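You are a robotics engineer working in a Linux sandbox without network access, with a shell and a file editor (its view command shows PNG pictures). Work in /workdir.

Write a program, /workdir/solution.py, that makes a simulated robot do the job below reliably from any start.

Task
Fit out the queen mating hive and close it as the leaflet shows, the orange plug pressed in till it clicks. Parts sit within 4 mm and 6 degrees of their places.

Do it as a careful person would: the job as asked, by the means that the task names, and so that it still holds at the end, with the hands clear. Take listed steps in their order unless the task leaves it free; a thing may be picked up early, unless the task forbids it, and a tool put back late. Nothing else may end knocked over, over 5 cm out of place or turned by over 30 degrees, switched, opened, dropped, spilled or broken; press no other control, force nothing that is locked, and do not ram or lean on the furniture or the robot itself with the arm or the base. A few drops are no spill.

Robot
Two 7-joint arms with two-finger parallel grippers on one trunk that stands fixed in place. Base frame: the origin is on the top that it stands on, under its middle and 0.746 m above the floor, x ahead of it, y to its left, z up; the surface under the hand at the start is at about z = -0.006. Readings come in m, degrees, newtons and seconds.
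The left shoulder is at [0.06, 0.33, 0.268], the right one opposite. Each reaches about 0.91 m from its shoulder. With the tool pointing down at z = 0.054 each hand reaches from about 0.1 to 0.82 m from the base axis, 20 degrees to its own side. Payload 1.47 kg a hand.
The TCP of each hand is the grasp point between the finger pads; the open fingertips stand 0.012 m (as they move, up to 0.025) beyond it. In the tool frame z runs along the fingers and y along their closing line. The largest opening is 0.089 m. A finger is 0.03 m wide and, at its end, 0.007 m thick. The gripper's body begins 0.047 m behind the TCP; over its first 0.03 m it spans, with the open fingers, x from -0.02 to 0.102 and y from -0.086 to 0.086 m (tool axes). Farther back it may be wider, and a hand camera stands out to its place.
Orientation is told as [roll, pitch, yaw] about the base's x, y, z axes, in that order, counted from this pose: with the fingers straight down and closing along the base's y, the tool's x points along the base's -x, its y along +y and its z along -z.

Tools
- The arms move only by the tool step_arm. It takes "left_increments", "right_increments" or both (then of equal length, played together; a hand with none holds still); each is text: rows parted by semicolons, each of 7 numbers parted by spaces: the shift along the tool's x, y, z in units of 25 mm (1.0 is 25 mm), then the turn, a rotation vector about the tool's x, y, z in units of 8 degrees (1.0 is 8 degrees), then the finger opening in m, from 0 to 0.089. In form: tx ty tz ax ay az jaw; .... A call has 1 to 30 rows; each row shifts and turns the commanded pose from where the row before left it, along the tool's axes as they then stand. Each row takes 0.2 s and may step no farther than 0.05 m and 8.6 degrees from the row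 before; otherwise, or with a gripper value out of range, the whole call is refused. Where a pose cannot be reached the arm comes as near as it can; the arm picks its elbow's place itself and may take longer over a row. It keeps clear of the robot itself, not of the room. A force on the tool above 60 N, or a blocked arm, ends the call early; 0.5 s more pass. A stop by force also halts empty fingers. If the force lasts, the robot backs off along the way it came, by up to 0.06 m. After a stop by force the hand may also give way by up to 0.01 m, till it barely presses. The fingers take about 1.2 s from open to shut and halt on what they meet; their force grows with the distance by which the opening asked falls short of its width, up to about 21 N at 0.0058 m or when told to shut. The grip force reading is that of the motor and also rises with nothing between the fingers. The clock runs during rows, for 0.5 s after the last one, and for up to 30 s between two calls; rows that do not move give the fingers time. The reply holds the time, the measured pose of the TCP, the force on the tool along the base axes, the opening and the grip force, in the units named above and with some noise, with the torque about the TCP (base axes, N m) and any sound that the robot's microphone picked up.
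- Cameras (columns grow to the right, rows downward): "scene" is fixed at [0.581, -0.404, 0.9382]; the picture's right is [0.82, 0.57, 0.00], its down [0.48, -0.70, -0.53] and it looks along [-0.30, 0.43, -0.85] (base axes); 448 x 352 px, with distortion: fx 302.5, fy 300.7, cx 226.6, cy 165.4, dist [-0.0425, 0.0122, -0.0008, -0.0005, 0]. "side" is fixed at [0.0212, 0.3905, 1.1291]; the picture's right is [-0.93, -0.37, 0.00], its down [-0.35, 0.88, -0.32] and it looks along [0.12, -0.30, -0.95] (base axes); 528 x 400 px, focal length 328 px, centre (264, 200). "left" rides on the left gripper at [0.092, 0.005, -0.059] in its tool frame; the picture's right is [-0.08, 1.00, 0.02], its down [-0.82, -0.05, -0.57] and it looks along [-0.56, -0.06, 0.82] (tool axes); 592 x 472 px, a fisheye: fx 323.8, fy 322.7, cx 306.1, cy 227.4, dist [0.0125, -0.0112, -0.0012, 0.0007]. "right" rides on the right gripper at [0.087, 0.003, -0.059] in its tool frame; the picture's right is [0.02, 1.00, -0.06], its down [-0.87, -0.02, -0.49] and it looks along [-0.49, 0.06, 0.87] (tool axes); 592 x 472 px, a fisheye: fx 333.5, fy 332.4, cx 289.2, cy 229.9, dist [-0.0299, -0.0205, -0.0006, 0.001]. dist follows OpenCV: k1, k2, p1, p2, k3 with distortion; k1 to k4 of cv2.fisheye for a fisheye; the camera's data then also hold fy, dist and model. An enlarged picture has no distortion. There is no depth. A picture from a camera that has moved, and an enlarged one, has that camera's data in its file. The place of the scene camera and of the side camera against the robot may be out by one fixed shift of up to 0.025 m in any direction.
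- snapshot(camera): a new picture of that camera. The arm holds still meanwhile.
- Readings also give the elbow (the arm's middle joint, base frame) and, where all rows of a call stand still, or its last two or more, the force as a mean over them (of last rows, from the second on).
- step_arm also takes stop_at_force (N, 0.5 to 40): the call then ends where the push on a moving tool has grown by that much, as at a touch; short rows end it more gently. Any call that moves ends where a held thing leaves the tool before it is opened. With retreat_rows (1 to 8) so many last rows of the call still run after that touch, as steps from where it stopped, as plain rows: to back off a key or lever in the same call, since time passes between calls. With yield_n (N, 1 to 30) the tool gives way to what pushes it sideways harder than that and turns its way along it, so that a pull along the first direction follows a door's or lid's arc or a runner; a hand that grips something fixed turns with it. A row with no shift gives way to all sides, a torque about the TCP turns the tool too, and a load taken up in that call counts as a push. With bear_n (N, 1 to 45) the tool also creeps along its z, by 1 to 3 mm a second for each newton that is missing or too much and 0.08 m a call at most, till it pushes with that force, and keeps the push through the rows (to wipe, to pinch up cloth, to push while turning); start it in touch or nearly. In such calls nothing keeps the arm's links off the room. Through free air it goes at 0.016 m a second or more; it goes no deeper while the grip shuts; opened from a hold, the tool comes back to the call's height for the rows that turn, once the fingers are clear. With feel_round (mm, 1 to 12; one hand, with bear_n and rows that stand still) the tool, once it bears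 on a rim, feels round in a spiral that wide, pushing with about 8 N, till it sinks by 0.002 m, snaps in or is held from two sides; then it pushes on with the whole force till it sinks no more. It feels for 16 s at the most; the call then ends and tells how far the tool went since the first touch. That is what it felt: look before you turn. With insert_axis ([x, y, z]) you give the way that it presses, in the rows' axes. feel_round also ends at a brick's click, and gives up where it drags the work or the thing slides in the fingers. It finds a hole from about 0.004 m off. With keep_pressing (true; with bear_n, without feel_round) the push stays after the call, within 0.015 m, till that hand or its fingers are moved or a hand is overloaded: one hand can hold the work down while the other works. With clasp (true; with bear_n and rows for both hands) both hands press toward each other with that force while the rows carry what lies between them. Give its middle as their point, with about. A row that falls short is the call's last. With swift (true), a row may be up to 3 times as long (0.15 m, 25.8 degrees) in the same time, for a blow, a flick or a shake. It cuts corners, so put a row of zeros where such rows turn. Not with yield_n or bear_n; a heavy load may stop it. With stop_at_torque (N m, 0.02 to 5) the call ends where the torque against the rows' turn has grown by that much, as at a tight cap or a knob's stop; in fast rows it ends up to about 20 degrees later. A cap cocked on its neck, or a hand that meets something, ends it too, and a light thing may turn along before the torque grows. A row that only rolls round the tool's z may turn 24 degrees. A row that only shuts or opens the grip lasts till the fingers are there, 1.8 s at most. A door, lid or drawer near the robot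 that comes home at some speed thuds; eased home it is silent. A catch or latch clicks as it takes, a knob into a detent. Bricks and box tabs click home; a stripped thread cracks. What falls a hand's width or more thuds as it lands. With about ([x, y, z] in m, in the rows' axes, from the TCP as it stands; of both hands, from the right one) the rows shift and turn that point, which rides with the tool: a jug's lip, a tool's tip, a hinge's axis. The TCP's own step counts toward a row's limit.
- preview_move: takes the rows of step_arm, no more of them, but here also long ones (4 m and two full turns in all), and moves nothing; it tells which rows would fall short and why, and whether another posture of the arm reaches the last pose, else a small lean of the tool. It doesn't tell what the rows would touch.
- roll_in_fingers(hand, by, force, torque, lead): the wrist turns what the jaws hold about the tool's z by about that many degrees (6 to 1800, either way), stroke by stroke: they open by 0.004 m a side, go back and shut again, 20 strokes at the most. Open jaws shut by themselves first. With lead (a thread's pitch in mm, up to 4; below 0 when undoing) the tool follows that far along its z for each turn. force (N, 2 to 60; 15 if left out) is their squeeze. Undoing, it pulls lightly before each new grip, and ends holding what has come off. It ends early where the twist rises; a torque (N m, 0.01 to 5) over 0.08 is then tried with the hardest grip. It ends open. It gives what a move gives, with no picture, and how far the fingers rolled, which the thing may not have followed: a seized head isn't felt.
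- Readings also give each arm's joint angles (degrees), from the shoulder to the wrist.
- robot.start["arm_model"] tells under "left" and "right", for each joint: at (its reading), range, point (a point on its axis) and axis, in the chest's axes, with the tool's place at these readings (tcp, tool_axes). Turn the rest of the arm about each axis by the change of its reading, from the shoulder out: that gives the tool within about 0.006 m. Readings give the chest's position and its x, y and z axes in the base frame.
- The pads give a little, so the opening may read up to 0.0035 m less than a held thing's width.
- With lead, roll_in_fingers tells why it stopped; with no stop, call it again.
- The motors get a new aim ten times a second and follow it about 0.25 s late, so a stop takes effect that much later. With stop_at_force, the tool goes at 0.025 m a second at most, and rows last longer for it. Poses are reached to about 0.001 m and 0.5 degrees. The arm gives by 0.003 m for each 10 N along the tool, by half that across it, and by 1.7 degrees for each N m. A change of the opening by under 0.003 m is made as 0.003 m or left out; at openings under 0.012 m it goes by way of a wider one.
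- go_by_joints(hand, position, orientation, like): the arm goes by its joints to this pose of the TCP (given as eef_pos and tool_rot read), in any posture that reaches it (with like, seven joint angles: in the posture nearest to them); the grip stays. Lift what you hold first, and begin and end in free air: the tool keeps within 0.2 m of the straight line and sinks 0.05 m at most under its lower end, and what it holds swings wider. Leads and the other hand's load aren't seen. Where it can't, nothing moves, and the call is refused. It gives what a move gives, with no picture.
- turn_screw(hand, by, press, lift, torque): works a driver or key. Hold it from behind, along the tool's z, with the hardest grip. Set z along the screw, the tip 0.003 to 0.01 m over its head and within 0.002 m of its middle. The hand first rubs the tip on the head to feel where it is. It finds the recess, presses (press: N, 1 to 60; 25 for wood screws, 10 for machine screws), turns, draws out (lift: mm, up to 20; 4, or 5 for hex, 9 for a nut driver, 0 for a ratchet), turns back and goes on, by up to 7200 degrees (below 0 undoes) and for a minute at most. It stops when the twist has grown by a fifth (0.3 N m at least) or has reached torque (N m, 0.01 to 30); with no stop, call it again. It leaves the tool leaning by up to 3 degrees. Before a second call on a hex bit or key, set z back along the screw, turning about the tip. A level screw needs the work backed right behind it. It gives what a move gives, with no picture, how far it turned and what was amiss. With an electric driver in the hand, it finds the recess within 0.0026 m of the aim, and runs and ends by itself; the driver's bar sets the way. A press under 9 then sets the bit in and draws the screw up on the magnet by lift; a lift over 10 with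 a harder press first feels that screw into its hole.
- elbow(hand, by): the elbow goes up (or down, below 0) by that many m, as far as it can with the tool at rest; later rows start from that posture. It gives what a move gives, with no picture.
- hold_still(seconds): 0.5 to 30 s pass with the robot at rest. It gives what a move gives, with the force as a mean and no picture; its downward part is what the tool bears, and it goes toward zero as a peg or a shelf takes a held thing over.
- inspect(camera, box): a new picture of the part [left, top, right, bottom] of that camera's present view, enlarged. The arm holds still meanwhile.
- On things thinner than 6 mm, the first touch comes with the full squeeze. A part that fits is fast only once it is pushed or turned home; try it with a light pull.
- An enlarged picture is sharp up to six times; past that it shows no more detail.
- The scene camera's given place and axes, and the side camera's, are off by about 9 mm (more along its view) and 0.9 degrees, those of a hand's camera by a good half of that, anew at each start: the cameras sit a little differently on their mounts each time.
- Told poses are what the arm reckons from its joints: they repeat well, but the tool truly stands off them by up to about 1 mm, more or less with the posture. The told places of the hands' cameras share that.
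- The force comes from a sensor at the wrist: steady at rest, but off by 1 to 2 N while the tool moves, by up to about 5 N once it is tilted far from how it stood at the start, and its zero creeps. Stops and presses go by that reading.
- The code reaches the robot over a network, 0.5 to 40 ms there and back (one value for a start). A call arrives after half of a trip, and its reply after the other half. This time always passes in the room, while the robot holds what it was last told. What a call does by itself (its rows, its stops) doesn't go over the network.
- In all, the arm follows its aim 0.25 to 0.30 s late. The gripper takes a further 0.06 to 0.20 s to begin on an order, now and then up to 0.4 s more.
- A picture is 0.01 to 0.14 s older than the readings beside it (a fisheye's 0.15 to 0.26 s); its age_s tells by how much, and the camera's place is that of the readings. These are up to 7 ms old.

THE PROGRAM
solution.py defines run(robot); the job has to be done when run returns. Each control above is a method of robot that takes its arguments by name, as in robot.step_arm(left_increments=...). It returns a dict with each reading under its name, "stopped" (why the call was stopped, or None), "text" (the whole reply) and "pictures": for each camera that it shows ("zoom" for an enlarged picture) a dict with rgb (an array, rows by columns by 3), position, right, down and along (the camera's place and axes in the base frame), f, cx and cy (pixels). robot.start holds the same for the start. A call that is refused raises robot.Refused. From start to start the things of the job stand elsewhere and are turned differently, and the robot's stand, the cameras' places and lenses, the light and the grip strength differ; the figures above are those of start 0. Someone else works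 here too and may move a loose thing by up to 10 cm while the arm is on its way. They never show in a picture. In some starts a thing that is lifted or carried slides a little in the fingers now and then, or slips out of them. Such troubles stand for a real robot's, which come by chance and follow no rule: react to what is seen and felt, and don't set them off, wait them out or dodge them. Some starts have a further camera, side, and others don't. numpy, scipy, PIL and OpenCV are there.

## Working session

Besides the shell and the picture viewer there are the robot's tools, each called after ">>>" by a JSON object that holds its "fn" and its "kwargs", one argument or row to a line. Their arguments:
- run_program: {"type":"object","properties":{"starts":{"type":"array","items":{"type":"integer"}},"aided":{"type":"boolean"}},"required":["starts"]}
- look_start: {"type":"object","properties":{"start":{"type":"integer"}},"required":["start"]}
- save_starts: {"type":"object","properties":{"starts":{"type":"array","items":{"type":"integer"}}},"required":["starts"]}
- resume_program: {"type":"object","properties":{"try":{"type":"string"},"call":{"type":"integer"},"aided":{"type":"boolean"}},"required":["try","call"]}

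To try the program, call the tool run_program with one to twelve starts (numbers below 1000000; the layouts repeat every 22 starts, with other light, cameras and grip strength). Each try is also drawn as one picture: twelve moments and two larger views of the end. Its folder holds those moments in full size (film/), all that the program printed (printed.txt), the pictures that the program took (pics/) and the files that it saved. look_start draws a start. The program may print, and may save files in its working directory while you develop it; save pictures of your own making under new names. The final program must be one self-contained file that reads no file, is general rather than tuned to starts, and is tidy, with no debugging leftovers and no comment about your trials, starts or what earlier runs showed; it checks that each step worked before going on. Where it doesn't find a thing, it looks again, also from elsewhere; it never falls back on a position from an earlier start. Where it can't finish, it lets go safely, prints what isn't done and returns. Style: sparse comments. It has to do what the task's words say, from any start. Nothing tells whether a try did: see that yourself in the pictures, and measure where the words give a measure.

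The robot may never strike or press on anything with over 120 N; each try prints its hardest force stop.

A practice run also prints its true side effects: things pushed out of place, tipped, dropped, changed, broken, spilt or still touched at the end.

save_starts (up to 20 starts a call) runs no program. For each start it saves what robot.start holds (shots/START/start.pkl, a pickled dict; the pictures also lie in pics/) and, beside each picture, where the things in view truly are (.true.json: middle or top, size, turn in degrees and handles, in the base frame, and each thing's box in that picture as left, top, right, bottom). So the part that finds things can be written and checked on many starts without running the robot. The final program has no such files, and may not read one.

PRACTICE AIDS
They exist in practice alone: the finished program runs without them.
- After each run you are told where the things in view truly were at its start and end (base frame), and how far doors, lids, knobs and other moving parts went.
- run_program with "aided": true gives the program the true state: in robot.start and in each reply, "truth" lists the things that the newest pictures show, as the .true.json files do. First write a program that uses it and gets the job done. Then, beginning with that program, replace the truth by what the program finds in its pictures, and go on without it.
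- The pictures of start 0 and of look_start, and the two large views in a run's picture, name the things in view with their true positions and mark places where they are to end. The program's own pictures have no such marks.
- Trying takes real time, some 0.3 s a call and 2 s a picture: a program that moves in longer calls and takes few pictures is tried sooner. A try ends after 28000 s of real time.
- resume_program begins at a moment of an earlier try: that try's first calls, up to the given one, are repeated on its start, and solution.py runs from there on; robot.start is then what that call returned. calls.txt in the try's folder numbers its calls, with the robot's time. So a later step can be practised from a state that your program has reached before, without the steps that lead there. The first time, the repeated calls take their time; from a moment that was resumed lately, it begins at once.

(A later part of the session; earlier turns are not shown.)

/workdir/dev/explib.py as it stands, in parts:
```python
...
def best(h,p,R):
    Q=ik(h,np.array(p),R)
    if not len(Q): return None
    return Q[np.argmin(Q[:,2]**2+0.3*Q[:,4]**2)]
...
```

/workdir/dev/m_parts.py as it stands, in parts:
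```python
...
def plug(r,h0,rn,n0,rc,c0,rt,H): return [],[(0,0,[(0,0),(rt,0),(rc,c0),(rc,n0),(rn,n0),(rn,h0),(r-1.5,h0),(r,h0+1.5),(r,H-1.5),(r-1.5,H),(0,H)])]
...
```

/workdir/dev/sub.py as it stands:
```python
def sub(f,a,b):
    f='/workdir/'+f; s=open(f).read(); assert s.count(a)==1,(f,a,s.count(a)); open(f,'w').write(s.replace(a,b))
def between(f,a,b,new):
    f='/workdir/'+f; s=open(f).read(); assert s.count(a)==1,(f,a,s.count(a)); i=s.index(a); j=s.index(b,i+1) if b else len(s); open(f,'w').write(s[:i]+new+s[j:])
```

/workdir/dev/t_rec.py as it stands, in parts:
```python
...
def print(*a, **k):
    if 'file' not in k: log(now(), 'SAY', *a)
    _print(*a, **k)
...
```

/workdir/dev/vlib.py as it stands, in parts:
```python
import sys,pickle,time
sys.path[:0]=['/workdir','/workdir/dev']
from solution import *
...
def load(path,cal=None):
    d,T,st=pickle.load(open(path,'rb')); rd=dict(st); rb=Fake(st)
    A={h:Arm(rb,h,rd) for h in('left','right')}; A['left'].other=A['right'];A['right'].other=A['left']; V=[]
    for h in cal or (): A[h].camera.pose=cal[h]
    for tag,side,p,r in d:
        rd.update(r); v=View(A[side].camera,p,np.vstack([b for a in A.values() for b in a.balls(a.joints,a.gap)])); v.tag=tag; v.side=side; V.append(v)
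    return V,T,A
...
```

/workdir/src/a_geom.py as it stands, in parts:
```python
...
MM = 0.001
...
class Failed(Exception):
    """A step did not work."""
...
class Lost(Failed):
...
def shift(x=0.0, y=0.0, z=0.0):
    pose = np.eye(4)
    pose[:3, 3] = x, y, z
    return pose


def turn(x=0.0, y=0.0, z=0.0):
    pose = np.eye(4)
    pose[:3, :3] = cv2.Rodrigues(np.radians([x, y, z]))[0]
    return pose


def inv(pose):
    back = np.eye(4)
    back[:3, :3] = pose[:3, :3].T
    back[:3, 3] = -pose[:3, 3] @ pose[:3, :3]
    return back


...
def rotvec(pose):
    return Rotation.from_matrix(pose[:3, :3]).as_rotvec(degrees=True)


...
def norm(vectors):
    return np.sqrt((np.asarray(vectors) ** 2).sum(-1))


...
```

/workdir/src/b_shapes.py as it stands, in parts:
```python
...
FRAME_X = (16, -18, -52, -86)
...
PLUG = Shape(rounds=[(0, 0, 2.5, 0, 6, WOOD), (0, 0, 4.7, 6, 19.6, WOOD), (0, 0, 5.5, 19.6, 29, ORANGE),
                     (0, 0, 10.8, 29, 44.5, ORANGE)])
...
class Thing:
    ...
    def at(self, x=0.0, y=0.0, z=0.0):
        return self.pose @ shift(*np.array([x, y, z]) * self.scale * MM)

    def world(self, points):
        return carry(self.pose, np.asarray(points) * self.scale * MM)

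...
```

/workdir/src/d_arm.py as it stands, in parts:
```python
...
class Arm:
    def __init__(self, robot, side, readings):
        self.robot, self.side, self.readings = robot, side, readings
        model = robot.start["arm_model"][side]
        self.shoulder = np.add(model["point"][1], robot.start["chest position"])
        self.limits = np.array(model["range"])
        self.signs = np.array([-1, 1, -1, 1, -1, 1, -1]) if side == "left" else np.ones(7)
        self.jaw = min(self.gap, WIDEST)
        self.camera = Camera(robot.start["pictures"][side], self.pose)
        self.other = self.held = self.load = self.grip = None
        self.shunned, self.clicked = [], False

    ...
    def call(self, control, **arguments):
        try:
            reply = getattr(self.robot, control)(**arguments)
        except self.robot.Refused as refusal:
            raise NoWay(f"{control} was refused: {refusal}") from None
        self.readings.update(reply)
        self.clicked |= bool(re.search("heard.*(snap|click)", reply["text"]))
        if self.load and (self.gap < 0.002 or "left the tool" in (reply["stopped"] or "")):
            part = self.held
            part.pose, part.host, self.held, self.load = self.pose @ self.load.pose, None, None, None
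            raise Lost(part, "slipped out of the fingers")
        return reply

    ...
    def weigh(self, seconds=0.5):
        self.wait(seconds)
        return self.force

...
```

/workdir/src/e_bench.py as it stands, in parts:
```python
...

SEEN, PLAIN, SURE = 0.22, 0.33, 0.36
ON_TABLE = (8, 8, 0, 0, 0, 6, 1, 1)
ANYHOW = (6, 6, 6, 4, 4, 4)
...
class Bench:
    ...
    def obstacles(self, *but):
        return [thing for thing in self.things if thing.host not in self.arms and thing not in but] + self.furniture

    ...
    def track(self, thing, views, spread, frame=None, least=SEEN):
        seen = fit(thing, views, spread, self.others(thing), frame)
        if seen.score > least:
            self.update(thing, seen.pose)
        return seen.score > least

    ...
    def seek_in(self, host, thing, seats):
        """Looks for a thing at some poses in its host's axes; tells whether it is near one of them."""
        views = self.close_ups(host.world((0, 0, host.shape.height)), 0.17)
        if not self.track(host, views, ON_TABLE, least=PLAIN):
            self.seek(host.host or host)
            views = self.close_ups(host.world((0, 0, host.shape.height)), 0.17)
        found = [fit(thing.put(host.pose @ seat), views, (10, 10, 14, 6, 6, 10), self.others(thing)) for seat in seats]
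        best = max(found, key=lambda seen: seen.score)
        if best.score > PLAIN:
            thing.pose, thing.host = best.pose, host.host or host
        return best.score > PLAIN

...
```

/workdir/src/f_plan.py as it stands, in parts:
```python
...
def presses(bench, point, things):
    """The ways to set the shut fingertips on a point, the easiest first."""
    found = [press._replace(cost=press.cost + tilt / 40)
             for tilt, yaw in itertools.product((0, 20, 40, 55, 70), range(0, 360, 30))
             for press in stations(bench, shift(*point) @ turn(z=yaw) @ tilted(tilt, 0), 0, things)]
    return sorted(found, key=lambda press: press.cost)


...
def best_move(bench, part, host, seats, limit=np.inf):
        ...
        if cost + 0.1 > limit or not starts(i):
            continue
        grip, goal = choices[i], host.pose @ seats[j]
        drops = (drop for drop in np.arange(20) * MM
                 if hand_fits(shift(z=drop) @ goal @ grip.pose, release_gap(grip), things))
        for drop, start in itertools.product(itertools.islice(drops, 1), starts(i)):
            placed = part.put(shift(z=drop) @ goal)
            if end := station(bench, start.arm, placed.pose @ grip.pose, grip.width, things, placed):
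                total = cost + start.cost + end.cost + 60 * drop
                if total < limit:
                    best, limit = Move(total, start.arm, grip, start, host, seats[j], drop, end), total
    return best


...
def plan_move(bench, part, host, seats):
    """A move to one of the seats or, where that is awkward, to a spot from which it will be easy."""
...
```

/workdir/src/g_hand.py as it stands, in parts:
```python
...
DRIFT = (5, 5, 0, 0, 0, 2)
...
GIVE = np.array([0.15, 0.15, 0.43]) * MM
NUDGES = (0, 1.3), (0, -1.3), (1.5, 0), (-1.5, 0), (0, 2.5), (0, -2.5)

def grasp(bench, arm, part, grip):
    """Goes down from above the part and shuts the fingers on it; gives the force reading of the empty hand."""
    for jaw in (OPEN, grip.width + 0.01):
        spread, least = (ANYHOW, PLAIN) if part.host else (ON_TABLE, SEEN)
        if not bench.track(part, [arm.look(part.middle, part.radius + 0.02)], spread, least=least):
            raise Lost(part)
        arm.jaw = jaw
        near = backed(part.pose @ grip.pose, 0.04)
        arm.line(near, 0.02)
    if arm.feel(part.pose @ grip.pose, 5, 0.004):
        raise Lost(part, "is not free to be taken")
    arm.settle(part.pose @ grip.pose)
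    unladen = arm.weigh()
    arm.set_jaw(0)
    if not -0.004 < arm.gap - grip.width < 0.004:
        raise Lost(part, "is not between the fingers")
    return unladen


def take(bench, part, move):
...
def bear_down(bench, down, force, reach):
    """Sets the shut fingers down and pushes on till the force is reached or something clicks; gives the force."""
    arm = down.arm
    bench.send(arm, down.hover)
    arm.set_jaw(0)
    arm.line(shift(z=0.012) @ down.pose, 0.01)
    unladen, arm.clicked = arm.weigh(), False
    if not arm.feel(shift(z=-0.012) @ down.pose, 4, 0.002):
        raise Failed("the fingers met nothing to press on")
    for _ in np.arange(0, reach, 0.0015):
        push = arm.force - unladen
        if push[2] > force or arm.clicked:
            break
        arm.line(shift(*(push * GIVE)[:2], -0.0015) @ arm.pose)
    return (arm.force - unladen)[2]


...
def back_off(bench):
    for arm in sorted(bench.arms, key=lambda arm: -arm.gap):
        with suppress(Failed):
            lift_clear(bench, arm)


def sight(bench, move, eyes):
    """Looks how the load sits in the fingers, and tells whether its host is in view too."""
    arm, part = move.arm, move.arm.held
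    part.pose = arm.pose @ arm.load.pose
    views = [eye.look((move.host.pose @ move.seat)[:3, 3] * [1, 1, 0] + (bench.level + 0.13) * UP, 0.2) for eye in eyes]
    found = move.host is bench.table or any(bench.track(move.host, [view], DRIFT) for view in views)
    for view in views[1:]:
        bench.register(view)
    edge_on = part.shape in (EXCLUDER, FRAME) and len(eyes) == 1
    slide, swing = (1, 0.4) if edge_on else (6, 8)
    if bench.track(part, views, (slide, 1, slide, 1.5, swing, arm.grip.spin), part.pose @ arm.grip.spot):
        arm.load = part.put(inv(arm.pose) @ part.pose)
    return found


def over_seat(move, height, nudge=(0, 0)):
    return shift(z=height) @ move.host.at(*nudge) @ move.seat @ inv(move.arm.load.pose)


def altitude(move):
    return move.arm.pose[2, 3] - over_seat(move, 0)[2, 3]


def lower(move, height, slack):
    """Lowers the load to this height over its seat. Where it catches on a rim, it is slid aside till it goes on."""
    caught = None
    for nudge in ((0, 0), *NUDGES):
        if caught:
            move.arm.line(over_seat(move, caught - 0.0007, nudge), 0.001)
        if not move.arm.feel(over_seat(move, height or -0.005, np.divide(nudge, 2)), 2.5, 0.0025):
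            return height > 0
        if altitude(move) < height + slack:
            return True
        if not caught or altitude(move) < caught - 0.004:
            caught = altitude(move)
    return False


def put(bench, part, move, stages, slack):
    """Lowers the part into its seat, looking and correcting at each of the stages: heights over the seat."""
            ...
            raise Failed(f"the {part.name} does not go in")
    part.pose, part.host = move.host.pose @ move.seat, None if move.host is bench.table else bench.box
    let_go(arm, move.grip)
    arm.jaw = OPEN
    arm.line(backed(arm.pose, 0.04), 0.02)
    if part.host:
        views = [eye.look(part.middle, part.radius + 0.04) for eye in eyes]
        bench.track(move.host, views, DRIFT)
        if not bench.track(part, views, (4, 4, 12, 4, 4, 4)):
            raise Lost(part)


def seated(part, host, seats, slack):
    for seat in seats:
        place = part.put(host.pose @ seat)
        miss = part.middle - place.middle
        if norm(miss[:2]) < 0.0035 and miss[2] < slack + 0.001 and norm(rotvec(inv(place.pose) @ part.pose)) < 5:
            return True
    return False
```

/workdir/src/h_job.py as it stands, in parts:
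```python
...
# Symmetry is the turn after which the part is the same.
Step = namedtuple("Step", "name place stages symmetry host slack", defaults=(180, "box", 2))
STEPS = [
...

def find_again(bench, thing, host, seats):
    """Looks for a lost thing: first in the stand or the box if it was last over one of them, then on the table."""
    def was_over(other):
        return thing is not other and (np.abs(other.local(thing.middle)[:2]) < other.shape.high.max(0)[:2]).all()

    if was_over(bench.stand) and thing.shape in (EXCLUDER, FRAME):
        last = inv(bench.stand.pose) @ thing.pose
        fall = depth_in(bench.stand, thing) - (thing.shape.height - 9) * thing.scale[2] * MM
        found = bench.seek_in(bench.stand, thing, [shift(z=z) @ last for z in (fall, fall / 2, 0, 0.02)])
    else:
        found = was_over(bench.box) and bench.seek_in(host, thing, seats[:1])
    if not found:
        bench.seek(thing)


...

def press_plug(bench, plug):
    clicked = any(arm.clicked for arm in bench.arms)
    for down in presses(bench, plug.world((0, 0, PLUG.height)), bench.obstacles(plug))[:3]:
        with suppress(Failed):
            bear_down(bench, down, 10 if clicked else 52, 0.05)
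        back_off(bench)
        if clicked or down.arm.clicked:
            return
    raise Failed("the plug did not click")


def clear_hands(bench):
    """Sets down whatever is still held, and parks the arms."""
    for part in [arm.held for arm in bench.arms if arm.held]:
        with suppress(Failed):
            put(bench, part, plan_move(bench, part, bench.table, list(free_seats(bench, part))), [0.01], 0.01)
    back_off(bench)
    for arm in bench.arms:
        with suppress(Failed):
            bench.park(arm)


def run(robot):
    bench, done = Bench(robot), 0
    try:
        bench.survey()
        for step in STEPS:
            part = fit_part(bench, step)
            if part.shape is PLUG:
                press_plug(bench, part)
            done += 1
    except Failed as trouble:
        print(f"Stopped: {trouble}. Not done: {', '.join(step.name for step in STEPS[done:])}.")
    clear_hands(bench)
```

```bash
cd /workdir && cat src/b_shapes.py src/c2_find.py; cat dev/sub.py; cat dev/t_rec.py dev/t_common.py
```

```text
# ---------------------------------------------------------------- shapes, in mm at nominal size

WOOD, BLUE, WHITE, GREY, BROWN, ORANGE, DARK = range(1, 8)


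def mirror_x(block):
    return [block, (-block[1], -block[0], *block[2:])]


def mirror_y(block):
    return [block, (*block[:2], -block[3], -block[2], *block[4:])]


def slab(x, y, low, high, paint):
    return [(-x, x, -y, y, low, high, paint)]


def walls(inner, outer, low, high, paint):
    return (mirror_x((inner[0], outer[0], -outer[1], outer[1], low, high, paint))
            + mirror_y((-inner[0], inner[0], inner[1], outer[1], low, high, paint)))


class Shape:
    """Blocks (x0, x1, y0, y1, z0, z1, paint) and upright rounds (x, y, radius, z0, z1, paint)."""

    def __init__(self, blocks=(), rounds=()):
        self.blocks = np.array(blocks, float).reshape(-1, 7)
        self.rounds = np.array(rounds, float).reshape(-1, 6)
        hulls = [(x - r, x + r, y - r, y + r, low, high) for x, y, r, low, high, _ in rounds]
        hulls = np.vstack([self.blocks[:, :6], np.reshape(hulls, (-1, 6))])
        self.low, self.high = hulls[:, 0::2], hulls[:, 1::2]
        self.height = self.high[:, 2].max()

    def paint(self, points):
        inside = ((points[:, None] > self.blocks[:, 0:6:2]) & (points[:, None] < self.blocks[:, 1:6:2])).all(-1)
        return (inside * self.blocks[:, 6]).max(1)

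    @cached_property
    def creases(self):
        """Points along the outer edges and the borders of paints, each with its direction."""
        found = []
        for block, axis, (i, j) in itertools.product(self.blocks, range(3), np.ndindex(2, 2)):
            low, size, (along, u, v) = block[0:6:2], block[1:6:2] - block[0:6:2], np.roll(np.eye(3), -axis, 0)
            count = max(1, int(size[axis] / 3))
            points = low + size * (np.outer((np.arange(count) + 0.5) / count, along) + i * u + j * v)
            out_u, out_v = (2 * i - 1) * 0.2 * u, (2 * j - 1) * 0.2 * v
            ahead, *beside = (self.paint(points + a * out_u + b * out_v) for a, b in ((1, 1), (1, -1), (-1, 1)))
            shows = ((np.min(beside, 0) == 0) & (np.max(beside, 0) != block[6]) & (ahead != block[6]))
            found.append(np.hstack([points, np.tile(along, (count, 1))])[shows])
        for x, y, radius, low, high, _ in self.rounds:
            angles = np.linspace(0, 2 * np.pi, int(3 * radius), endpoint=False)
            ring = np.column_stack([np.cos(angles), np.sin(angles), 0 * angles])
            found += [np.hstack([radius * ring + [x, y, z], np.cross(UP, ring)]) for z in (low, high)]
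        return np.vstack(found)

    def edges(self, eye):
        found = [self.creases]
        for x, y, radius, low, high, _ in self.rounds:
            swing = np.degrees(np.arccos(min(1, radius / (norm(eye[:2] - [x, y]) + 1e-6))))
            for side in (swing, -swing):
                foot = radius * turn(z=heading(eye[:2] - [x, y]) + side)[:2, 0] + [x, y]
                found.append(np.reshape([(*foot, z, *UP) for z in np.arange(low + 1.5, high - 1, 2)], (-1, 6)))
        return np.vstack(found)

    def hides(self, eye, points):
        rays = points - eye + 1e-9
        near, far = (self.low + 0.2 - eye) / rays[:, None], (self.high - 0.2 - eye) / rays[:, None]
        enter, leave = np.minimum(near, far).max(-1), np.maximum(near, far).min(-1)
        for i, (x, y, radius, *_) in enumerate(self.rounds, len(self.blocks)):
            start, length = eye[:2] - [x, y], norm(rays[:, :2])
            middle = -rays[:, :2] @ start / length ** 2
            half = np.sqrt(np.maximum((radius - 0.2) ** 2 - start @ start + (middle * length) ** 2, 0)) / length
            enter[:, i], leave[:, i] = np.maximum(enter[:, i], middle - half), np.minimum(leave[:, i], middle + half)
        return ((enter < leave) & (enter < 1) & (leave > 0)).any(1)


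FRAME_X = (16, -18, -52, -86)
SPACERS = ((-105, -97.3), (-74.8, -63.1), (-40.9, -29.1), (-6.9, 4.8), (27, 35), (46.8, 105))
BOX = Shape(walls((111.5, 66.5), (118.4, 73.4), 12.8, 124, BLUE) + slab(118.4, 73.4, 0, 12.8, WOOD)
            + mirror_x((102.5, 111.5, -66.5, 66.5, 12.8, 118, WOOD))
            + mirror_y((-102.5, 102.5, 57.4, 66.5, 12.8, 108, WOOD))
            + [block for a, b in SPACERS for block in mirror_y((a, b, 57.4, 66.5, 108, 115.6, WOOD))
               + mirror_y((a + 2.4, b - 2.4, 57.4, 66.5, 115.6, 118, WOOD))]
            + mirror_x((118.4, 130.5, -60, 60, 86, 96, BLUE)) + [(-60, 0, -103.4, -73.4, 0, 10, WOOD)])
FEEDER = Shape(slab(25.3, 55.2, 0, 3, WHITE) + walls((22.4, 52.3), (25.3, 55.2), 3, 97, WHITE)
               + slab(22.4, 4, 3, 103, WHITE))
FLOAT = Shape(slab(20, 20, 0, 8, WOOD), [(0, 0, 6, 8, 96, WOOD)])
EXCLUDER = Shape(slab(5, 65.5, 95, 101, WOOD) + slab(5, 56, 87, 95, WOOD) + slab(2, 56, 0, 87, GREY))
FRAME = Shape(slab(10, 65.5, 89, 95, WOOD) + slab(10, 55.7, 81, 89, WOOD) + slab(7, 52, 0, 6, WOOD)
              + mirror_y((-8.9, 8.9, 47, 52, 6, 81, WOOD)) + slab(4, 47, 6, 81, BROWN))
LID = Shape(slab(34, 65.5, 0, 8, WOOD), [(0, 0, 9.8, 8, 30, BROWN)])
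CROWN = Shape(slab(75.5, 65.5, 0, 8, WOOD),
              [(-42, 0, 9.8, 8, 30, BROWN), (42, 0, 9.8, 8, 30, BROWN), (0, 0, 6, 7, 8.01, DARK)])
PLUG = Shape(rounds=[(0, 0, 2.5, 0, 6, WOOD), (0, 0, 4.7, 6, 19.6, WOOD), (0, 0, 5.5, 19.6, 29, ORANGE),
                     (0, 0, 10.8, 29, 44.5, ORANGE)])
ROOF = Shape(walls((121, 76), (129, 83.8), 0, 57.5, WHITE) + slab(129.8, 84.5, 57.5, 59.5, GREY)
             + slab(49.5, 10.3, 59.5, 82, BROWN))
BLOCK = Shape(slab(20, 19, 0, 38, WOOD))
LEAFLET = Shape(slab(216, 155, 0, 1, WHITE))
EASEL = Shape([(-214, 214, z / 1.73 - 72, 120, 0, z, WHITE) for z in range(20, 270, 40)])
STAND = Shape(mirror_x((125.5, 137, -77, 77, 0, 100, WOOD)) + mirror_y((-125.5, 125.5, 56, 69.3, 84, 100, WOOD)))
TABLE = Shape(slab(2000, 2000, -500, 0, WOOD))
UNSEEN = Shape(slab(2000, 2000, -500, 140, WOOD) + [(600, 2000, -2000, 2000, 0, 290, WOOD)])
FULL_STAND = Shape([(x - 6, x + 6, -77, 77, 95, 100, WOOD) for x in np.linspace(-131, 131, 12)])


class Thing:
    """A shape at a pose; its host is the stand, box or arm that bears it."""

    def __init__(self, name, shape, pose, scale=1.0):
        self.name, self.shape, self.pose, self.scale = name, shape, squared(pose), scale * np.ones(3)
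        self.score = self.sureness = 0.0
        self.host, self.pinched = None, False

    def put(self, pose):
        return Thing(self.name, self.shape, pose, self.scale)

    def at(self, x=0.0, y=0.0, z=0.0):
        return self.pose @ shift(*np.array([x, y, z]) * self.scale * MM)

    def world(self, points):
        return carry(self.pose, np.asarray(points) * self.scale * MM)

    def local(self, points):
        return carry(inv(self.pose), points) / (self.scale * MM)

    @property
    def middle(self):
        return self.world((0, 0, self.shape.height / 2))

    @property
    def radius(self):
        return norm(self.outline() - self.middle).max()

    @property
    def bottom(self):
        return self.world(self.shape.creases[:, :3])[:, 2].min()

    def distance(self, points):
        points = self.local(points)[..., None, :]
        gaps = np.maximum(self.shape.low - points, points - self.shape.high) * self.scale * MM
        return (norm(np.maximum(gaps, 0)) + np.minimum(gaps.max(-1), 0)).min(-1)

    def outline(self):
        ranges = zip(self.shape.low.min(0), self.shape.high.max(0))
        return self.world(list(itertools.product(*[np.linspace(a, b, 3) for a, b in ranges])))

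    def edges(self, eye, others=()):
        """The edge points that show from the eye, and their directions."""
        edges = self.shape.edges(self.local(eye))
        points, along = self.world(edges[:, :3]), edges[:, 3:] @ self.pose[:3, :3].T
        for thing in (self, *others):
            rays, towards = unit(points - eye), unit(thing.middle - eye)
            hidden = rays @ towards > (unit(thing.outline() - eye) @ towards).min()
            hidden[hidden] = thing.shape.hides(thing.local(eye), thing.local(points[hidden]))
            points, along = points[~hidden], along[~hidden]
        return points, along
# ---------------------------------------------------------------- finding things

TABLE_AREA = (-0.06, -0.8), (0.8, 0.8)
ARM_SCATTER = np.diag([0.3, 0.3, 0.3, 0.08, 0.08, 0.08]) ** 2


def nudged(thing, frame, change):
    """The thing shifted (mm) and turned (degrees) in the frame's axes, and stretched (percent) along its own."""
    pose = frame @ shift(*change[:3] * MM) @ turn(*change[3:6]) @ inv(frame) @ thing.pose
    return Thing(thing.name, thing.shape, pose, thing.scale * (1 + change[6:] / 100))


def evidence(thing, frame, views, others, reach):
    """Per edge point: how a nudge moves it, the size of a pixel, and the offsets and strengths of nearby edges."""
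    found = [edges for edges in (view.edges_near(thing, others, reach * MM) for view in views) if edges]
    if not found:
        return None
    points, normals, size = (np.concatenate([edges[i] for edges in found]) for i in range(3))
    most = max(edges[3].shape[1] for edges in found)
    offsets, strength = (np.vstack([np.pad(edges[i], ((0, 0), (0, most - edges[i].shape[1]))) for edges in found])
                         for i in (3, 4))
    push = normals @ frame[:3, :3]
    moves = np.hstack([push, np.radians(np.cross(carry(inv(frame), points) / MM, push)),
                       thing.local(points) * (normals @ thing.pose[:3, :3]) / 100])
    return moves, size / MM, offsets / MM, strength


def best_nudge(moves, size, offsets, strength, spread, reach):
    """A random search for the nudge that lays most points on edges."""
    random = np.random.default_rng(0)
    some = random.permutation(len(moves))[:400]
    slack = np.maximum(size[some], reach / 12)
    step = np.median(slack) / 2
    grid = np.arange(-reach, reach + step, step)
    table = (strength[some, :, None] * np.exp(-0.5 * ((offsets[some, :, None] - grid) / slack[:, None, None]) ** 2))
    table = table.max(1)
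    trials = np.vstack([0 * spread, random.uniform(-1, 1, (1000, 9)) * spread])
    for _ in range(7):
        cells = np.clip(np.rint((trials @ moves[some].T + reach) / step).astype(int), 0, len(grid) - 1)
        best = trials[np.argsort(-table[np.arange(len(some)), cells].sum(1))[:20]]
        noise = random.normal(size=(400, 9)) * random.choice([0, 0.1, 0.1, 0.4], (400, 9))
        trials = np.vstack([best, np.clip(np.repeat(best, 20, 0) + noise * spread, -spread, spread)])
    return best[0]


def support(moves, match, weight):
    """How well the edges bear the thing out, on the whole and on its weakest side: 0 to 1."""
    weight = weight / weight.sum()
    moves = moves / (np.sqrt(weight @ moves ** 2) + 1e-6)
    mean, floor = weight @ match, 0.1 * np.eye(9)
    weakest = linalg.eigvalsh(moves.T * weight * match @ moves + mean * floor, moves.T * weight @ moves + floor)[0]
    return (mean + weakest) / 2 * len(match) / (len(match) + 15)


def fit(thing, views, spread, others=(), frame=None):
    """Lays the thing on its edges in the views; spread is the largest nudge that it may need."""
    frame = shift(*thing.middle) if frame is None else frame
    spread = np.pad(spread, (0, 9 - len(spread))) + 1e-4
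    radius = norm(thing.outline() - frame[:3, 3]).mean() / MM
    reach = spread[:3].max() + radius * (np.radians(spread[3:6].max()) + spread[6:].max() / 200)
    total = np.zeros(9)
    for stage in range(3):
        found = evidence(thing, frame, views, others, reach)
        if found is None:
            return thing.put(thing.pose)
        moves, size, offsets, strength = found
        change = best_nudge(*found, spread, reach) if stage == 0 else np.zeros(9)
        noise = np.hypot(0.6 * size, 0.3)
        for slack in np.linspace(reach / 12, 0, 6):
            misses = offsets - (moves @ change)[:, None]
            match = strength * np.exp(-0.5 * (misses / np.hypot(noise, slack)[:, None]) ** 2)
            miss, match = np.take_along_axis(misses, match.argmax(1)[:, None], 1)[:, 0], match.max(1)
            weighted = moves.T * match / (10 * (noise ** 2 + slack ** 2))
            sureness = weighted @ moves + np.diag(4 / spread ** 2)
            change = change + np.linalg.solve(sureness, weighted @ miss - 4 * (total + change) / spread ** 2)
        thing, frame, total = nudged(thing, frame, change), frame @ shift(*change[:3] * MM), total + change
        reach = min(reach, 4)
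    thing.score, thing.sureness = support(moves, match, 1 / size) * orangeness(views, thing), sureness
    return thing


class Plan:
    """The views laid on level planes and merged, over a patch of the table."""

    def __init__(self, views, low, high, cell):
        self.views, self.cell, self.levels = views, cell, {}
        self.grid = np.stack(np.meshgrid(*(np.arange(a, b, cell) for a, b in zip(low[:2], high[:2])), [0]), -1)[:, :, 0]

    def merged(self, height, feature):
        total, weights = 0, 0.1
        for view in self.views:
            points = self.grid + height * UP
            pixels, steep = view.pixels(points), unit(view.eye - points)[..., 2]
            blur = 0.5 * self.cell * view.lens["f"] / max(view.eye[2] - height, 0.1)
            tone = cv2.remap(cv2.GaussianBlur(view.tone, (0, 0), blur), pixels, None, cv2.INTER_LINEAR)
            weight = (view.shows(points, pixels) * steep ** 4)[..., None]
            total, weights = total + weight * feature(tone), weights + weight
        return (total / weights).astype(np.float32)

    def edges(self, height):
        """The edges at this height, each as the cosine and sine of twice its direction."""
        def directions(tone):
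            dy, dx = np.gradient(tone, axis=(0, 1)) / (tone.mean(2, keepdims=True) + 30)
            double = np.stack([(dy ** 2 - dx ** 2).sum(2), -2 * (dx * dy).sum(2)], -1)
            return double / (norm(double)[..., None] + 0.05 ** 2)

        level = round(height / self.cell)
        if level not in self.levels:
            self.levels[level] = self.merged(level * self.cell, directions)
        return self.levels[level]

    def guesses(self, thing, turns):
        """Poses of the thing, slid and turned to where its top edges match, the best first."""
        points, along = thing.edges(thing.middle + [0.001, 0.002, 30])
        points, along = points - thing.middle * [1, 1, 0], along[:, 0] + 1j * along[:, 1]
        layers, left = [], np.abs(along) > 0.9
        while len(layers) < 3 and left.sum() > 0.08 * len(points):
            near = np.abs(points[:, 2] - points[left, 2][::5, None]) < 2 * self.cell
            layers.append(near[(near & left).sum(1).argmax()] & left)
            left = left & ~layers[-1]
        half = int(norm(points[:, :2]).max() / self.cell) + 2
        angles = np.arange(*turns, min(15, 110 / half))
        best, best_angle = np.zeros((2, *self.grid.shape[:2]), np.float32)
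        for angle in angles:
            spots = np.rint(carry(turn(z=angle), points) / self.cell).astype(int) + half
            double, response = (along * np.exp(1j * np.radians(angle))) ** 2, 0
            for layer in layers:
                mask = np.zeros((2 * half + 1, 2 * half + 1, 2), np.float32)
                mask[spots[layer, 1], spots[layer, 0]] = np.column_stack([double.real, double.imag])[layer]
                edges = np.pad(self.edges(np.median(points[layer, 2])), ((half, half), (half, half), (0, 0)))
                response = response + cv2.matchTemplate(edges, mask, cv2.TM_CCORR)
            best_angle[response > best], best = angle, np.maximum(best, response)
        peaks = np.argwhere((best == ndimage.maximum_filter(best, 7)) & (best > 0))
        for row, column in sorted(peaks, key=lambda peak: -best[tuple(peak)])[:300]:
            yield shift(*self.grid[row, column]) @ turn(z=best_angle[row, column]) @ shift(*-thing.middle[:2]) @ thing.pose


def overlap(one, other, depth):
    """Whether two things would be in the same place."""
    return any(a.distance(b.world(b.shape.creases[::4, :3])).min() < -depth or a.distance(b.middle) < 0
               for a, b in ((one, other), (other, one)))


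def search(plan, thing, others, spread=(5, 5, 0, 0, 0, 5), turns=(-90, 90), count=6, allowed=None, looks=None):
    """Fitted guesses, the best first; by default only such as are clear of the other things."""
    def clear(guess):
        return not any(overlap(guess, other, 2 * plan.cell) for other in others)

    found, poses = [], plan.guesses(Thing(thing.name, looks or thing.shape, thing.pose, thing.scale), turns)
    for guess in itertools.islice(filter(allowed or clear, map(thing.put, poses)), count):
        views = sorted((view for view in plan.views if view.shows(guess.middle, view.pixels(guess.middle))),
                       key=lambda view: norm(view.eye - guess.middle))
        found.append(fit(guess, views[:4], spread, others))
    return sorted(found, key=lambda thing: -thing.score)


def colour(views, points):
    """The mean shares of red, green and blue at these points."""
    seen = [np.ones((1, 3))]
    for view in views:
        pixels = view.pixels(points)
        seen.append(cv2.remap(view.lens["rgb"], pixels[None], None, cv2.INTER_LINEAR)[0][view.shows(points, pixels)])
    return np.vstack(seen).sum(0) / np.vstack(seen).sum()


def orangeness(views, thing):
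    """How much more the edges count for a plug whose head shows the right colour."""
    head = list(itertools.product((-5, 5), (-5, 5), (33, 40)))
    return 0.5 + 4 * colour(views, thing.world(head)) @ [1, -1, 0] if thing.shape is PLUG else 1


def find_box(views):
    plan = Plan(views, *TABLE_AREA, 0.005)
    found = [box for scale in (0.96, 1.01, 1.06)
             for box in search(plan, Thing("box", BOX, shift(z=-0.005), scale), [], (8, 8, 8, 0, 0, 4, 3, 3), count=3)]
    rim = [(x, y, 124) for x in np.linspace(-115, 115, 20) for y in (-70.5, 70.5)]
    box = max(found, key=lambda box: box.score + colour(views, box.world(rim)) @ [-1, 0, 1])
    return Thing("box", BOX, box.pose, box.scale[:2].mean())


def calibrate(box, views):
    """Finds the box's place and size, and how the cameras truly sit, so that all views of it agree."""
    cameras = list(dict.fromkeys(view.camera for view in views))
    for spread in ((25, 25, 35, 1.5, 1.5, 3), (10, 10, 14, 1.5, 1.5, 2), (3, 3, 4, 1, 1, 1)):
        ways = [[fit(way, [view], spread, frame=way.at(z=110)) for view in views]
                for way in (box, box.put(box.pose @ turn(z=180)))]
        way = int(np.argmax([sum(seen.score for seen in way) for way in ways]))
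        start, scale = box.pose @ turn(z=180 * way), box.scale[0]
        sightings = [(view, inv(view.pose) @ seen.at(z=110),
                      np.linalg.inv(np.linalg.cholesky(np.linalg.inv(seen.sureness)[:6, :6] + ARM_SCATTER)))
                     for view, seen in zip(views, ways[way]) if seen.score > 0.3]

        def settle(values):
            for camera, change in zip(cameras, values[5:].reshape(-1, 6)):
                camera.pose = shift(*change[:3] * 6 * MM) @ turn(*change[3:] * 0.7)
            return Thing("box", BOX, start @ shift(*values[:3] * MM) @ turn(z=values[3]), scale + values[4] / 100)

        def misses(values):
            trial, found = settle(values), [values[5:]]
            for view, seen, weight in sightings:
                miss = inv(view.pose @ shift(*seen[:3, 3] * (trial.scale / scale - 1)) @ seen) @ trial.at(z=110)
                found.append(weight @ [*miss[:3, 3] / MM, *rotvec(miss)])
            return np.concatenate(found)

        solved = optimize.least_squares(misses, np.zeros(5 + 6 * len(cameras)), loss="soft_l1", f_scale=2)
        box = settle(solved.x)
    return box
def sub(f,a,b):
    f='/workdir/'+f; s=open(f).read(); assert s.count(a)==1,(f,a,s.count(a)); open(f,'w').write(s.replace(a,b))
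def between(f,a,b,new):
    f='/workdir/'+f; s=open(f).read(); assert s.count(a)==1,(f,a,s.count(a)); i=s.index(a); j=s.index(b,i+1) if b else len(s); open(f,'w').write(s[:i]+new+s[j:])
import traceback, base64, zlib
NAMES = {'box': 'blue hive box', 'frame': 'comb frame', 'float': 'cork float', 'crown board': 'crown board', 'roof': 'hive roof', 'lid': 'narrow feeder lid', 'stand': 'frame stand',
         'plug': 'orange queen cell plug', 'plug block': 'plug block', 'feeder': 'white syrup feeder', 'excluder': 'wire queen excluder'}
SHAPE_NAME = {v: k for k, v in list(globals().items()) if isinstance(v, Shape)}
D = dict(truth=[], views=[], fits=[], n=0, bench=None, calls=None)
RESUME = None; STOP_AFTER = 99; SKIP = ()
def pack(t): return (t.name, SHAPE_NAME.get(t.shape), t.pose.copy(), t.scale.copy())
def unpack(p): return Thing(p[0], globals()[p[1]], p[2], p[3])
def fmt(v, d=1): return '[' + ' '.join('%.*f' % (d, x) for x in v) + ']'
def truth_of(t, T=None):
    c = t.world((t.shape.low.min(0) + t.shape.high.max(0)) / 2); T = [u for u in (D['truth'] if T is None else T) if u['name'] == NAMES.get(t.name)]
    return (min(T, key=lambda u: norm(c - u['centre'])) if T else None), c
def err(t, T=None):
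    u, c = truth_of(t, T)
    if u is None: return '-'
    return '%s y%.1f t%.0f/%d' % (fmt((c - u['centre']) / MM), (heading(t.pose[:3, 0]) - u['yaw'] + 45) % 90 - 45, lean(t.pose), u['tilt'])
def now(): return '%4.0f #%d' % (D['bench'].arms[0].readings['clock'], D['n'])
_call = Arm.call
def call(self, control, **k):
    D['n'] += 1
    if D['calls'] is None: D['calls'] = open('moves.txt', 'w')
    try: r = _call(self, control, **k)
    except Failed as f:
        print(now(), self.side[0], control, 'FAILED', f, file=D['calls'], flush=True); log(now(), 'CALL FAILED', str(f)[:200], *(isinstance(f, Lost) and [self.readings['stopped'], fmt(self.pose[:3, 3] / MM), self.gap] or []))
        if control == 'go_by_joints' and isinstance(f, NoWay):
            m = inv(self.pose) @ self.links(np.array(k['like']))[3]; D['n'] += 1
            log('   from', fmt(self.joints, 0), 'to', fmt(k['like'], 0), self.robot.preview_move(**{self.side + '_increments': ' '.join('%.5f' % v for v in (*m[:3, 3] / .025, *rotvec(m) / 8, self.jaw))})['text'][35:130])
        raise
    if 'truth' in r and control in ('snapshot', 'inspect'): D['truth'] = r['truth']
    extra = [l for l in r['text'].split('\n') if not l.startswith(('left', 'right', 'clock', 'chest'))]
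    print(now(), self.side[0], control, fmt(self.pose[:3, 3] / MM), fmt(self.force), 'gap %.1f' % (self.gap / MM), 'Tz %.2f' % r.get(self.side + '_wrist_torque', [0, 0, 0])[2], 'miss ' + fmt((self.pose - D['target'])[:3, 3] / MM) + '%.1f' % norm(rotvec(inv(self.pose) @ D['target'])) if control == 'step_arm' else '', ' | '.join(extra)[:300], file=D['calls'], flush=True)
    return r
Arm.call = call
def rows(self, target, step, _rows=Arm.rows):
    D['target'] = target; return _rows(self, target, step)
Arm.rows = rows
_look = Arm.look
def look(self, target, radius):
    v = _look(self, target, radius); v.id = len(D['views'])
    D['views'].append(dict(n=D['n'], side=self.side, lens={k: x for k, x in v.lens.items() if k != 'rgb'}, truth=D['truth'], png=cv2.imencode('.jpg', v.lens['rgb'], [1, 97, 7, 0x111111])[1],
                           rd={k: x for k, x in self.readings.items() if k not in ('pictures', 'truth', 'text', 'arm_model')}))
    return v
Arm.look = look
def track(self, thing, views, spread, frame=None, least=SEEN, _track=Bench.track):
    before = thing.put(thing.pose); D['fits'].append((pack(thing), [v.id for v in views], spread, [pack(o) for o in self.others(thing)], frame, thing.host in self.arms))
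    ok = _track(self, thing, views, spread, frame, least); f = np.eye(4) if frame is None else frame
    log(now(), '  track', len(D['fits']) - 1, thing.name, 'held' * (thing.host in self.arms), '%.2f' % D['last'].score, 'd', fmt((D['last'].middle - before.middle) @ f[:3, :3] / MM), fmt(rotvec(D['last'].pose @ inv(before.pose)) @ f[:3, :3]), 'err', err(D['last']), '' if ok else 'NOT SEEN')
    return ok
Bench.track = track
_fit = fit
def fit(*a, **k):
    D['last'] = _fit(*a, **k)
    if a[2][2] == 14: log(now(), '  hint', a[0].name, '%.2f' % D['last'].score, err(D['last']))
    return D['last']
_plan = plan_move
def plan_move(bench, part, host, seats):
    m = _plan(bench, part, host, seats); log(now(), 'PLAN', part.name, m.arm.side, 'to', m.host.name, 'slant %.0f/%.0f drop %.0f cost %.1f' % (slant(part.pose @ m.grip.pose), slant(m.seat @ m.grip.pose), m.drop / MM, m.cost), 'pull %.1f' % m.start.pull if m.start.pull else '', 'at %s slant %.0f' % (fmt(bench.stand.local(m.start.helper.pose[:3, 3]), 0), slant(m.start.helper.pose)) if m.start.helper else ''); return m
_print = print
def print(*a, **k):
    if 'file' not in k: log(now(), 'SAY', *a)
    _print(*a, **k)
def state(b):
    return dict(things=[pack(t) for t in b.things], hosts=[b.things.index(t.host) if t.host in b.things else None for t in b.things], furniture=[pack(t) for t in b.furniture], n=D['n'],
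                cams=[(a.camera.lens, a.camera.size, a.camera.mount, a.camera.pose) for a in b.arms], model=b.arms[0].robot.start['arm_model'], ground=b.ground)
def restore(robot, S):
    robot.start.update(arm_model=S['model'], pictures={h: dict(c[0], rgb=np.zeros((472, 592, 3), np.uint8)) for h, c in zip(('left', 'right'), S['cams'])})
    b = _Bench(robot); b.things = [unpack(p) for p in S['things']]; b.furniture = [unpack(p) for p in S['furniture']]; D['n'] = S['n']
    for t, h in zip(b.things, S['hosts']): t.host = None if h is None else b.things[h]
    for a, c in zip(b.arms, S['cams']): a.camera.lens, a.camera.size, a.camera.mount, a.camera.pose = c
    if b.things: b.table, b.box, b.stand = b.furniture[0], b.things[0], ([t for t in b.things if t.shape is STAND] + [None])[0]
    b.survey = lambda: None; b.ground = S.get('ground')
    if b.ground is None and b.things: b.ground = cv2.convexHull(np.vstack([a.shoulder for a in b.arms] + [t.outline() for t in b.things])[:, :2].astype(np.float32))
    return b
_Bench = Bench
def Bench(robot):
    D['bench'] = restore(robot, pickle.loads(zlib.decompress(base64.b64decode(RESUME)))) if RESUME else _Bench(robot); return D['bench']
_fit_part = fit_part
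def fit_part(bench, step):
    k = ALL_STEPS.index(step); pickle.dump(state(bench), open('state%d.pkl' % k, 'wb')); log(now(), 'STEP', k, step.name)
    if k == 0:
        T = [u for v in D['views'] for u in v['truth']]; log('scale %.4f level %.1f' % (bench.box.scale[0], bench.level / MM))
        for t in bench.things: log('   found', t.name, '%.2f' % t.score, err(t, T))
    if k >= STOP_AFTER: raise KeyboardInterrupt
    return _fit_part(bench, step)
ALL_STEPS = list(STEPS)
_run = run
def run(robot):
    STEPS[:] = [s for i, s in enumerate(ALL_STEPS) if i not in SKIP]
    try: _run(robot)
    except KeyboardInterrupt: pass
    except Exception: log(traceback.format_exc()); _print('CRASH')
    log(now(), 'END')
    pickle.dump(dict(views=D['views'], fits=D['fits'], state=state(D['bench'])), open('rec.pkl', 'wb'))
import pickle, time
np.set_printoptions(suppress=True, linewidth=200, precision=2)
_out = [None]
def log(*a):
    if _out[0] is None: _out[0] = open('out.txt', 'w')
    print(*a, file=_out[0], flush=True)
SHAPES = {'blue hive box': BOX, 'comb frame': FRAME, 'cork float': FLOAT, 'crown board': CROWN, 'hive roof': ROOF, 'narrow feeder lid': LID,
          'orange queen cell plug': PLUG, 'plug block': BLOCK, 'white syrup feeder': FEEDER, 'wire queen excluder': EXCLUDER}
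def true_thing(t):
    size = np.array(t['size']) / MM
    pose = shift(*t['centre'][:2], t['foot_top_z'][0]) @ turn(z=t['yaw'])
    if t['name'] == 'frame stand': return Thing(t['name'], STAND, pose, size / [274, 154, 100])
    if t['name'] not in SHAPES:
        y = np.linspace(-size[1] / 2, size[1] / 2, 7)
        return Thing(t['name'], Shape([(-size[0] / 2, size[0] / 2, y[i], y[i + 1], 0, size[2] * (i + 1) / 6, WHITE) for i in range(6)]), pose)
    shape = SHAPES[t['name']]; nominal = shape.high.max(0) - shape.low.min(0); s = size.max() / nominal.max()
    if shape is BOX: pose = pose @ shift(y=0.015 * s)
    return Thing(t['name'], shape, pose, s)
```

```bash
cd /workdir && cat > /tmp/e.py <<'EOF'
import sys; sys.path.insert(0,'/workdir/dev')
from sub import *
sub('src/g_hand.py','NUDGES = (0, 1.3), (0, -1.3), (1.5, 0), (-1.5, 0), (0, 2.5), (0, -2.5)',
 'NUDGES = [(0, 0, 0), (0, 1.3, 0), (0, -1.3, 0), (1.4, 0, 0.6), (-1.4, 0, 0.6), (-1.4, 0, -0.6), (1.4, 0, -0.6),\n          (0, 2.5, 0), (0, -2.5, 0)]')
sub('src/g_hand.py','''def over_seat(move, height, nudge=(0, 0)):
    return shift(z=height) @ move.host.at(*nudge) @ move.seat @ inv(move.arm.load.pose)''',
'''def over_seat(move, height, nudge=NUDGES[0]):
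    return shift(z=height) @ move.host.at(*nudge[:2]) @ move.seat @ turn(z=nudge[2]) @ inv(move.arm.load.pose)''')
sub('src/g_hand.py','for nudge in ((0, 0), *NUDGES):','for nudge in NUDGES:')
sub('src/g_hand.py','if altitude(move) < height + slack:','if altitude(move) < max(slack, height + 0.0025):')
sub('src/g_hand.py','(ANYHOW, PLAIN) if part.host else (ON_TABLE, SEEN)','(ANYHOW, SURE) if part.host else (ON_TABLE, PLAIN)')
sub('src/g_hand.py','''    found = move.host is bench.table or any(bench.track(move.host, [view], DRIFT) for view in views)
''','''    least = SURE if move.host is bench.box else PLAIN
    found = move.host is bench.table or any(bench.track(move.host, [view], DRIFT, least=least) for view in views)
''')
sub('src/g_hand.py','if not bench.track(part, views, (4, 4, 12, 4, 4, 4)):','if not bench.track(part, views, (4, 4, 12, 4, 4, 4), least=SURE):')
between('src/g_hand.py','def seated(',None,'''def seated(part, host, seats):
    """Whether the part is in one of the seats; the plug stands proud till it is pressed."""
    proud = 0.011 if part.shape is PLUG else 0.003
    for seat in seats if part.host is (host.host or host) else ():
        place = part.put(host.pose @ seat)
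        miss = part.middle - place.middle
        if norm(miss[:2]) < 0.0035 and miss[2] < proud and norm(rotvec(inv(place.pose) @ part.pose)) < 5:
            return True
    return False
''')
sub('src/f_plan.py','60 * drop','0.6 * (drop / 0.006) ** 2')
sub('src/e_bench.py','SEEN, PLAIN, SURE = 0.22, 0.33, 0.36','SEEN, PLAIN, SURE = 0.22, 0.28, 0.35')
sub('src/e_bench.py','ON_TABLE, least=PLAIN','ON_TABLE, least=SURE')
sub('src/e_bench.py','''        if best.score > PLAIN:
            thing.pose, thing.host = best.pose, host.host or host
        return best.score > PLAIN''','''        if best.score > SURE:
            thing.pose, thing.host = best.pose, host.host or host
        return best.score > SURE''')
between('src/h_job.py','Step = namedtuple','def find_again','''Step = namedtuple("Step", "name place stages slack symmetry host", defaults=(180, "box"))
STEPS = [
    Step("feeder", (75, 0, 12.8), (120,), 5),
    Step("float", (75, 28.2, 15.8), (116,), 5, 90),
    Step("float", (75, -28.2, 15.8), (116,), 5, 90),
    Step("excluder", (41, 0, 13), (120, 21), 4.5),
    *(Step("frame", (x, 0, 19), (114, 21), 4.5) for x in FRAME_X),
    Step("lid", (76.4, 0, 118), (11,), 3),
    Step("crown board", (-34.7, 0, 118), (13,), 3),
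    Step("plug", (0, 0, -20), (32,), 10, 30, "crown board"),
    Step("roof", (0, 0, 100), (32,), 8),
]


''')
between('src/h_job.py','def fit_part','def clear_hands','''def press_plug(bench, plug):
    def clicked():
        return any(arm.clicks for arm in bench.arms)

    for down in presses(bench, plug.world((0, 0, PLUG.height)), bench.obstacles(plug))[:2]:
        with suppress(Failed):
            bear_down(bench, down, 10 if clicked() else 52, 0.05)
        back_off(bench)
        if clicked():
            return
    raise Lost(plug, "did not click")


def fit_part(bench, step):
    part = next(thing for thing in bench.things if thing.name == step.name and thing.host is not bench.box)
    host = next(thing for thing in bench.things if thing.name == step.host)
    place, stages, slack = (np.multiply(value, host.scale[0] * MM) for value in (step.place, step.stages, step.slack))
    seats = [shift(*place) @ turn(z=yaw) for yaw in range(0, 360, step.symmetry)]
    trouble = None
    for _ in range(8):
        try:
            if isinstance(trouble, Lost):
                find_again(bench, trouble.thing, host, seats)
            else:
                move = plan_move(bench, part, host, seats)
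                if part.host is not move.arm:
                    take(bench, part, move)
                put(bench, part, move, *((stages, slack) if move.host is host else ([0.01], 0.005)))
            if seated(part, host, seats):
                if part.shape is PLUG:
                    press_plug(bench, part)
                return
            trouble = None
        except Failed as failure:
            trouble = failure
            print(f"{step.name}: {trouble}")
            back_off(bench)
            if isinstance(trouble, Jammed):
                if part.pinched:
                    break
                part.pinched = True
    raise Failed(f"the {step.name} could not be put in its place")


''')
sub('src/h_job.py','''            part = fit_part(bench, step)
            if part.shape is PLUG:
                press_plug(bench, part)
''','''            fit_part(bench, step)
''')
sub('src/d_arm.py','self.shunned, self.clicked = [], False','self.shunned, self.clicks = [], 0')
sub('src/d_arm.py','self.clicked |= bool(','self.clicks += bool(')
sub('src/g_hand.py','unladen, arm.clicked = arm.weigh(), False','unladen, clicks = arm.weigh(), arm.clicks')
sub('src/g_hand.py','if push[2] > force or arm.clicked:','if push[2] > force or arm.clicks > clicks:')
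EOF
python3 /tmp/e.py && grep -n "clicked\|PLAIN" src/*.py; ls runs 2>/dev/null | tail -5; ls
```

```text
src/e_bench.py:3:SEEN, PLAIN, SURE = 0.22, 0.28, 0.35
src/g_hand.py:14:        spread, least = (ANYHOW, SURE) if part.host else (ON_TABLE, PLAIN)
src/g_hand.py:146:    least = SURE if move.host is bench.box else PLAIN
src/h_job.py:35:    def clicked():
src/h_job.py:40:            bear_down(bench, down, 10 if clicked() else 52, 0.05)
src/h_job.py:42:        if clicked():
025_start73
025_start74
025_start76
025_start78
026_start71
build.sh
dev
out.txt
pics
runs
shots
solution.py
src
start0
view
```

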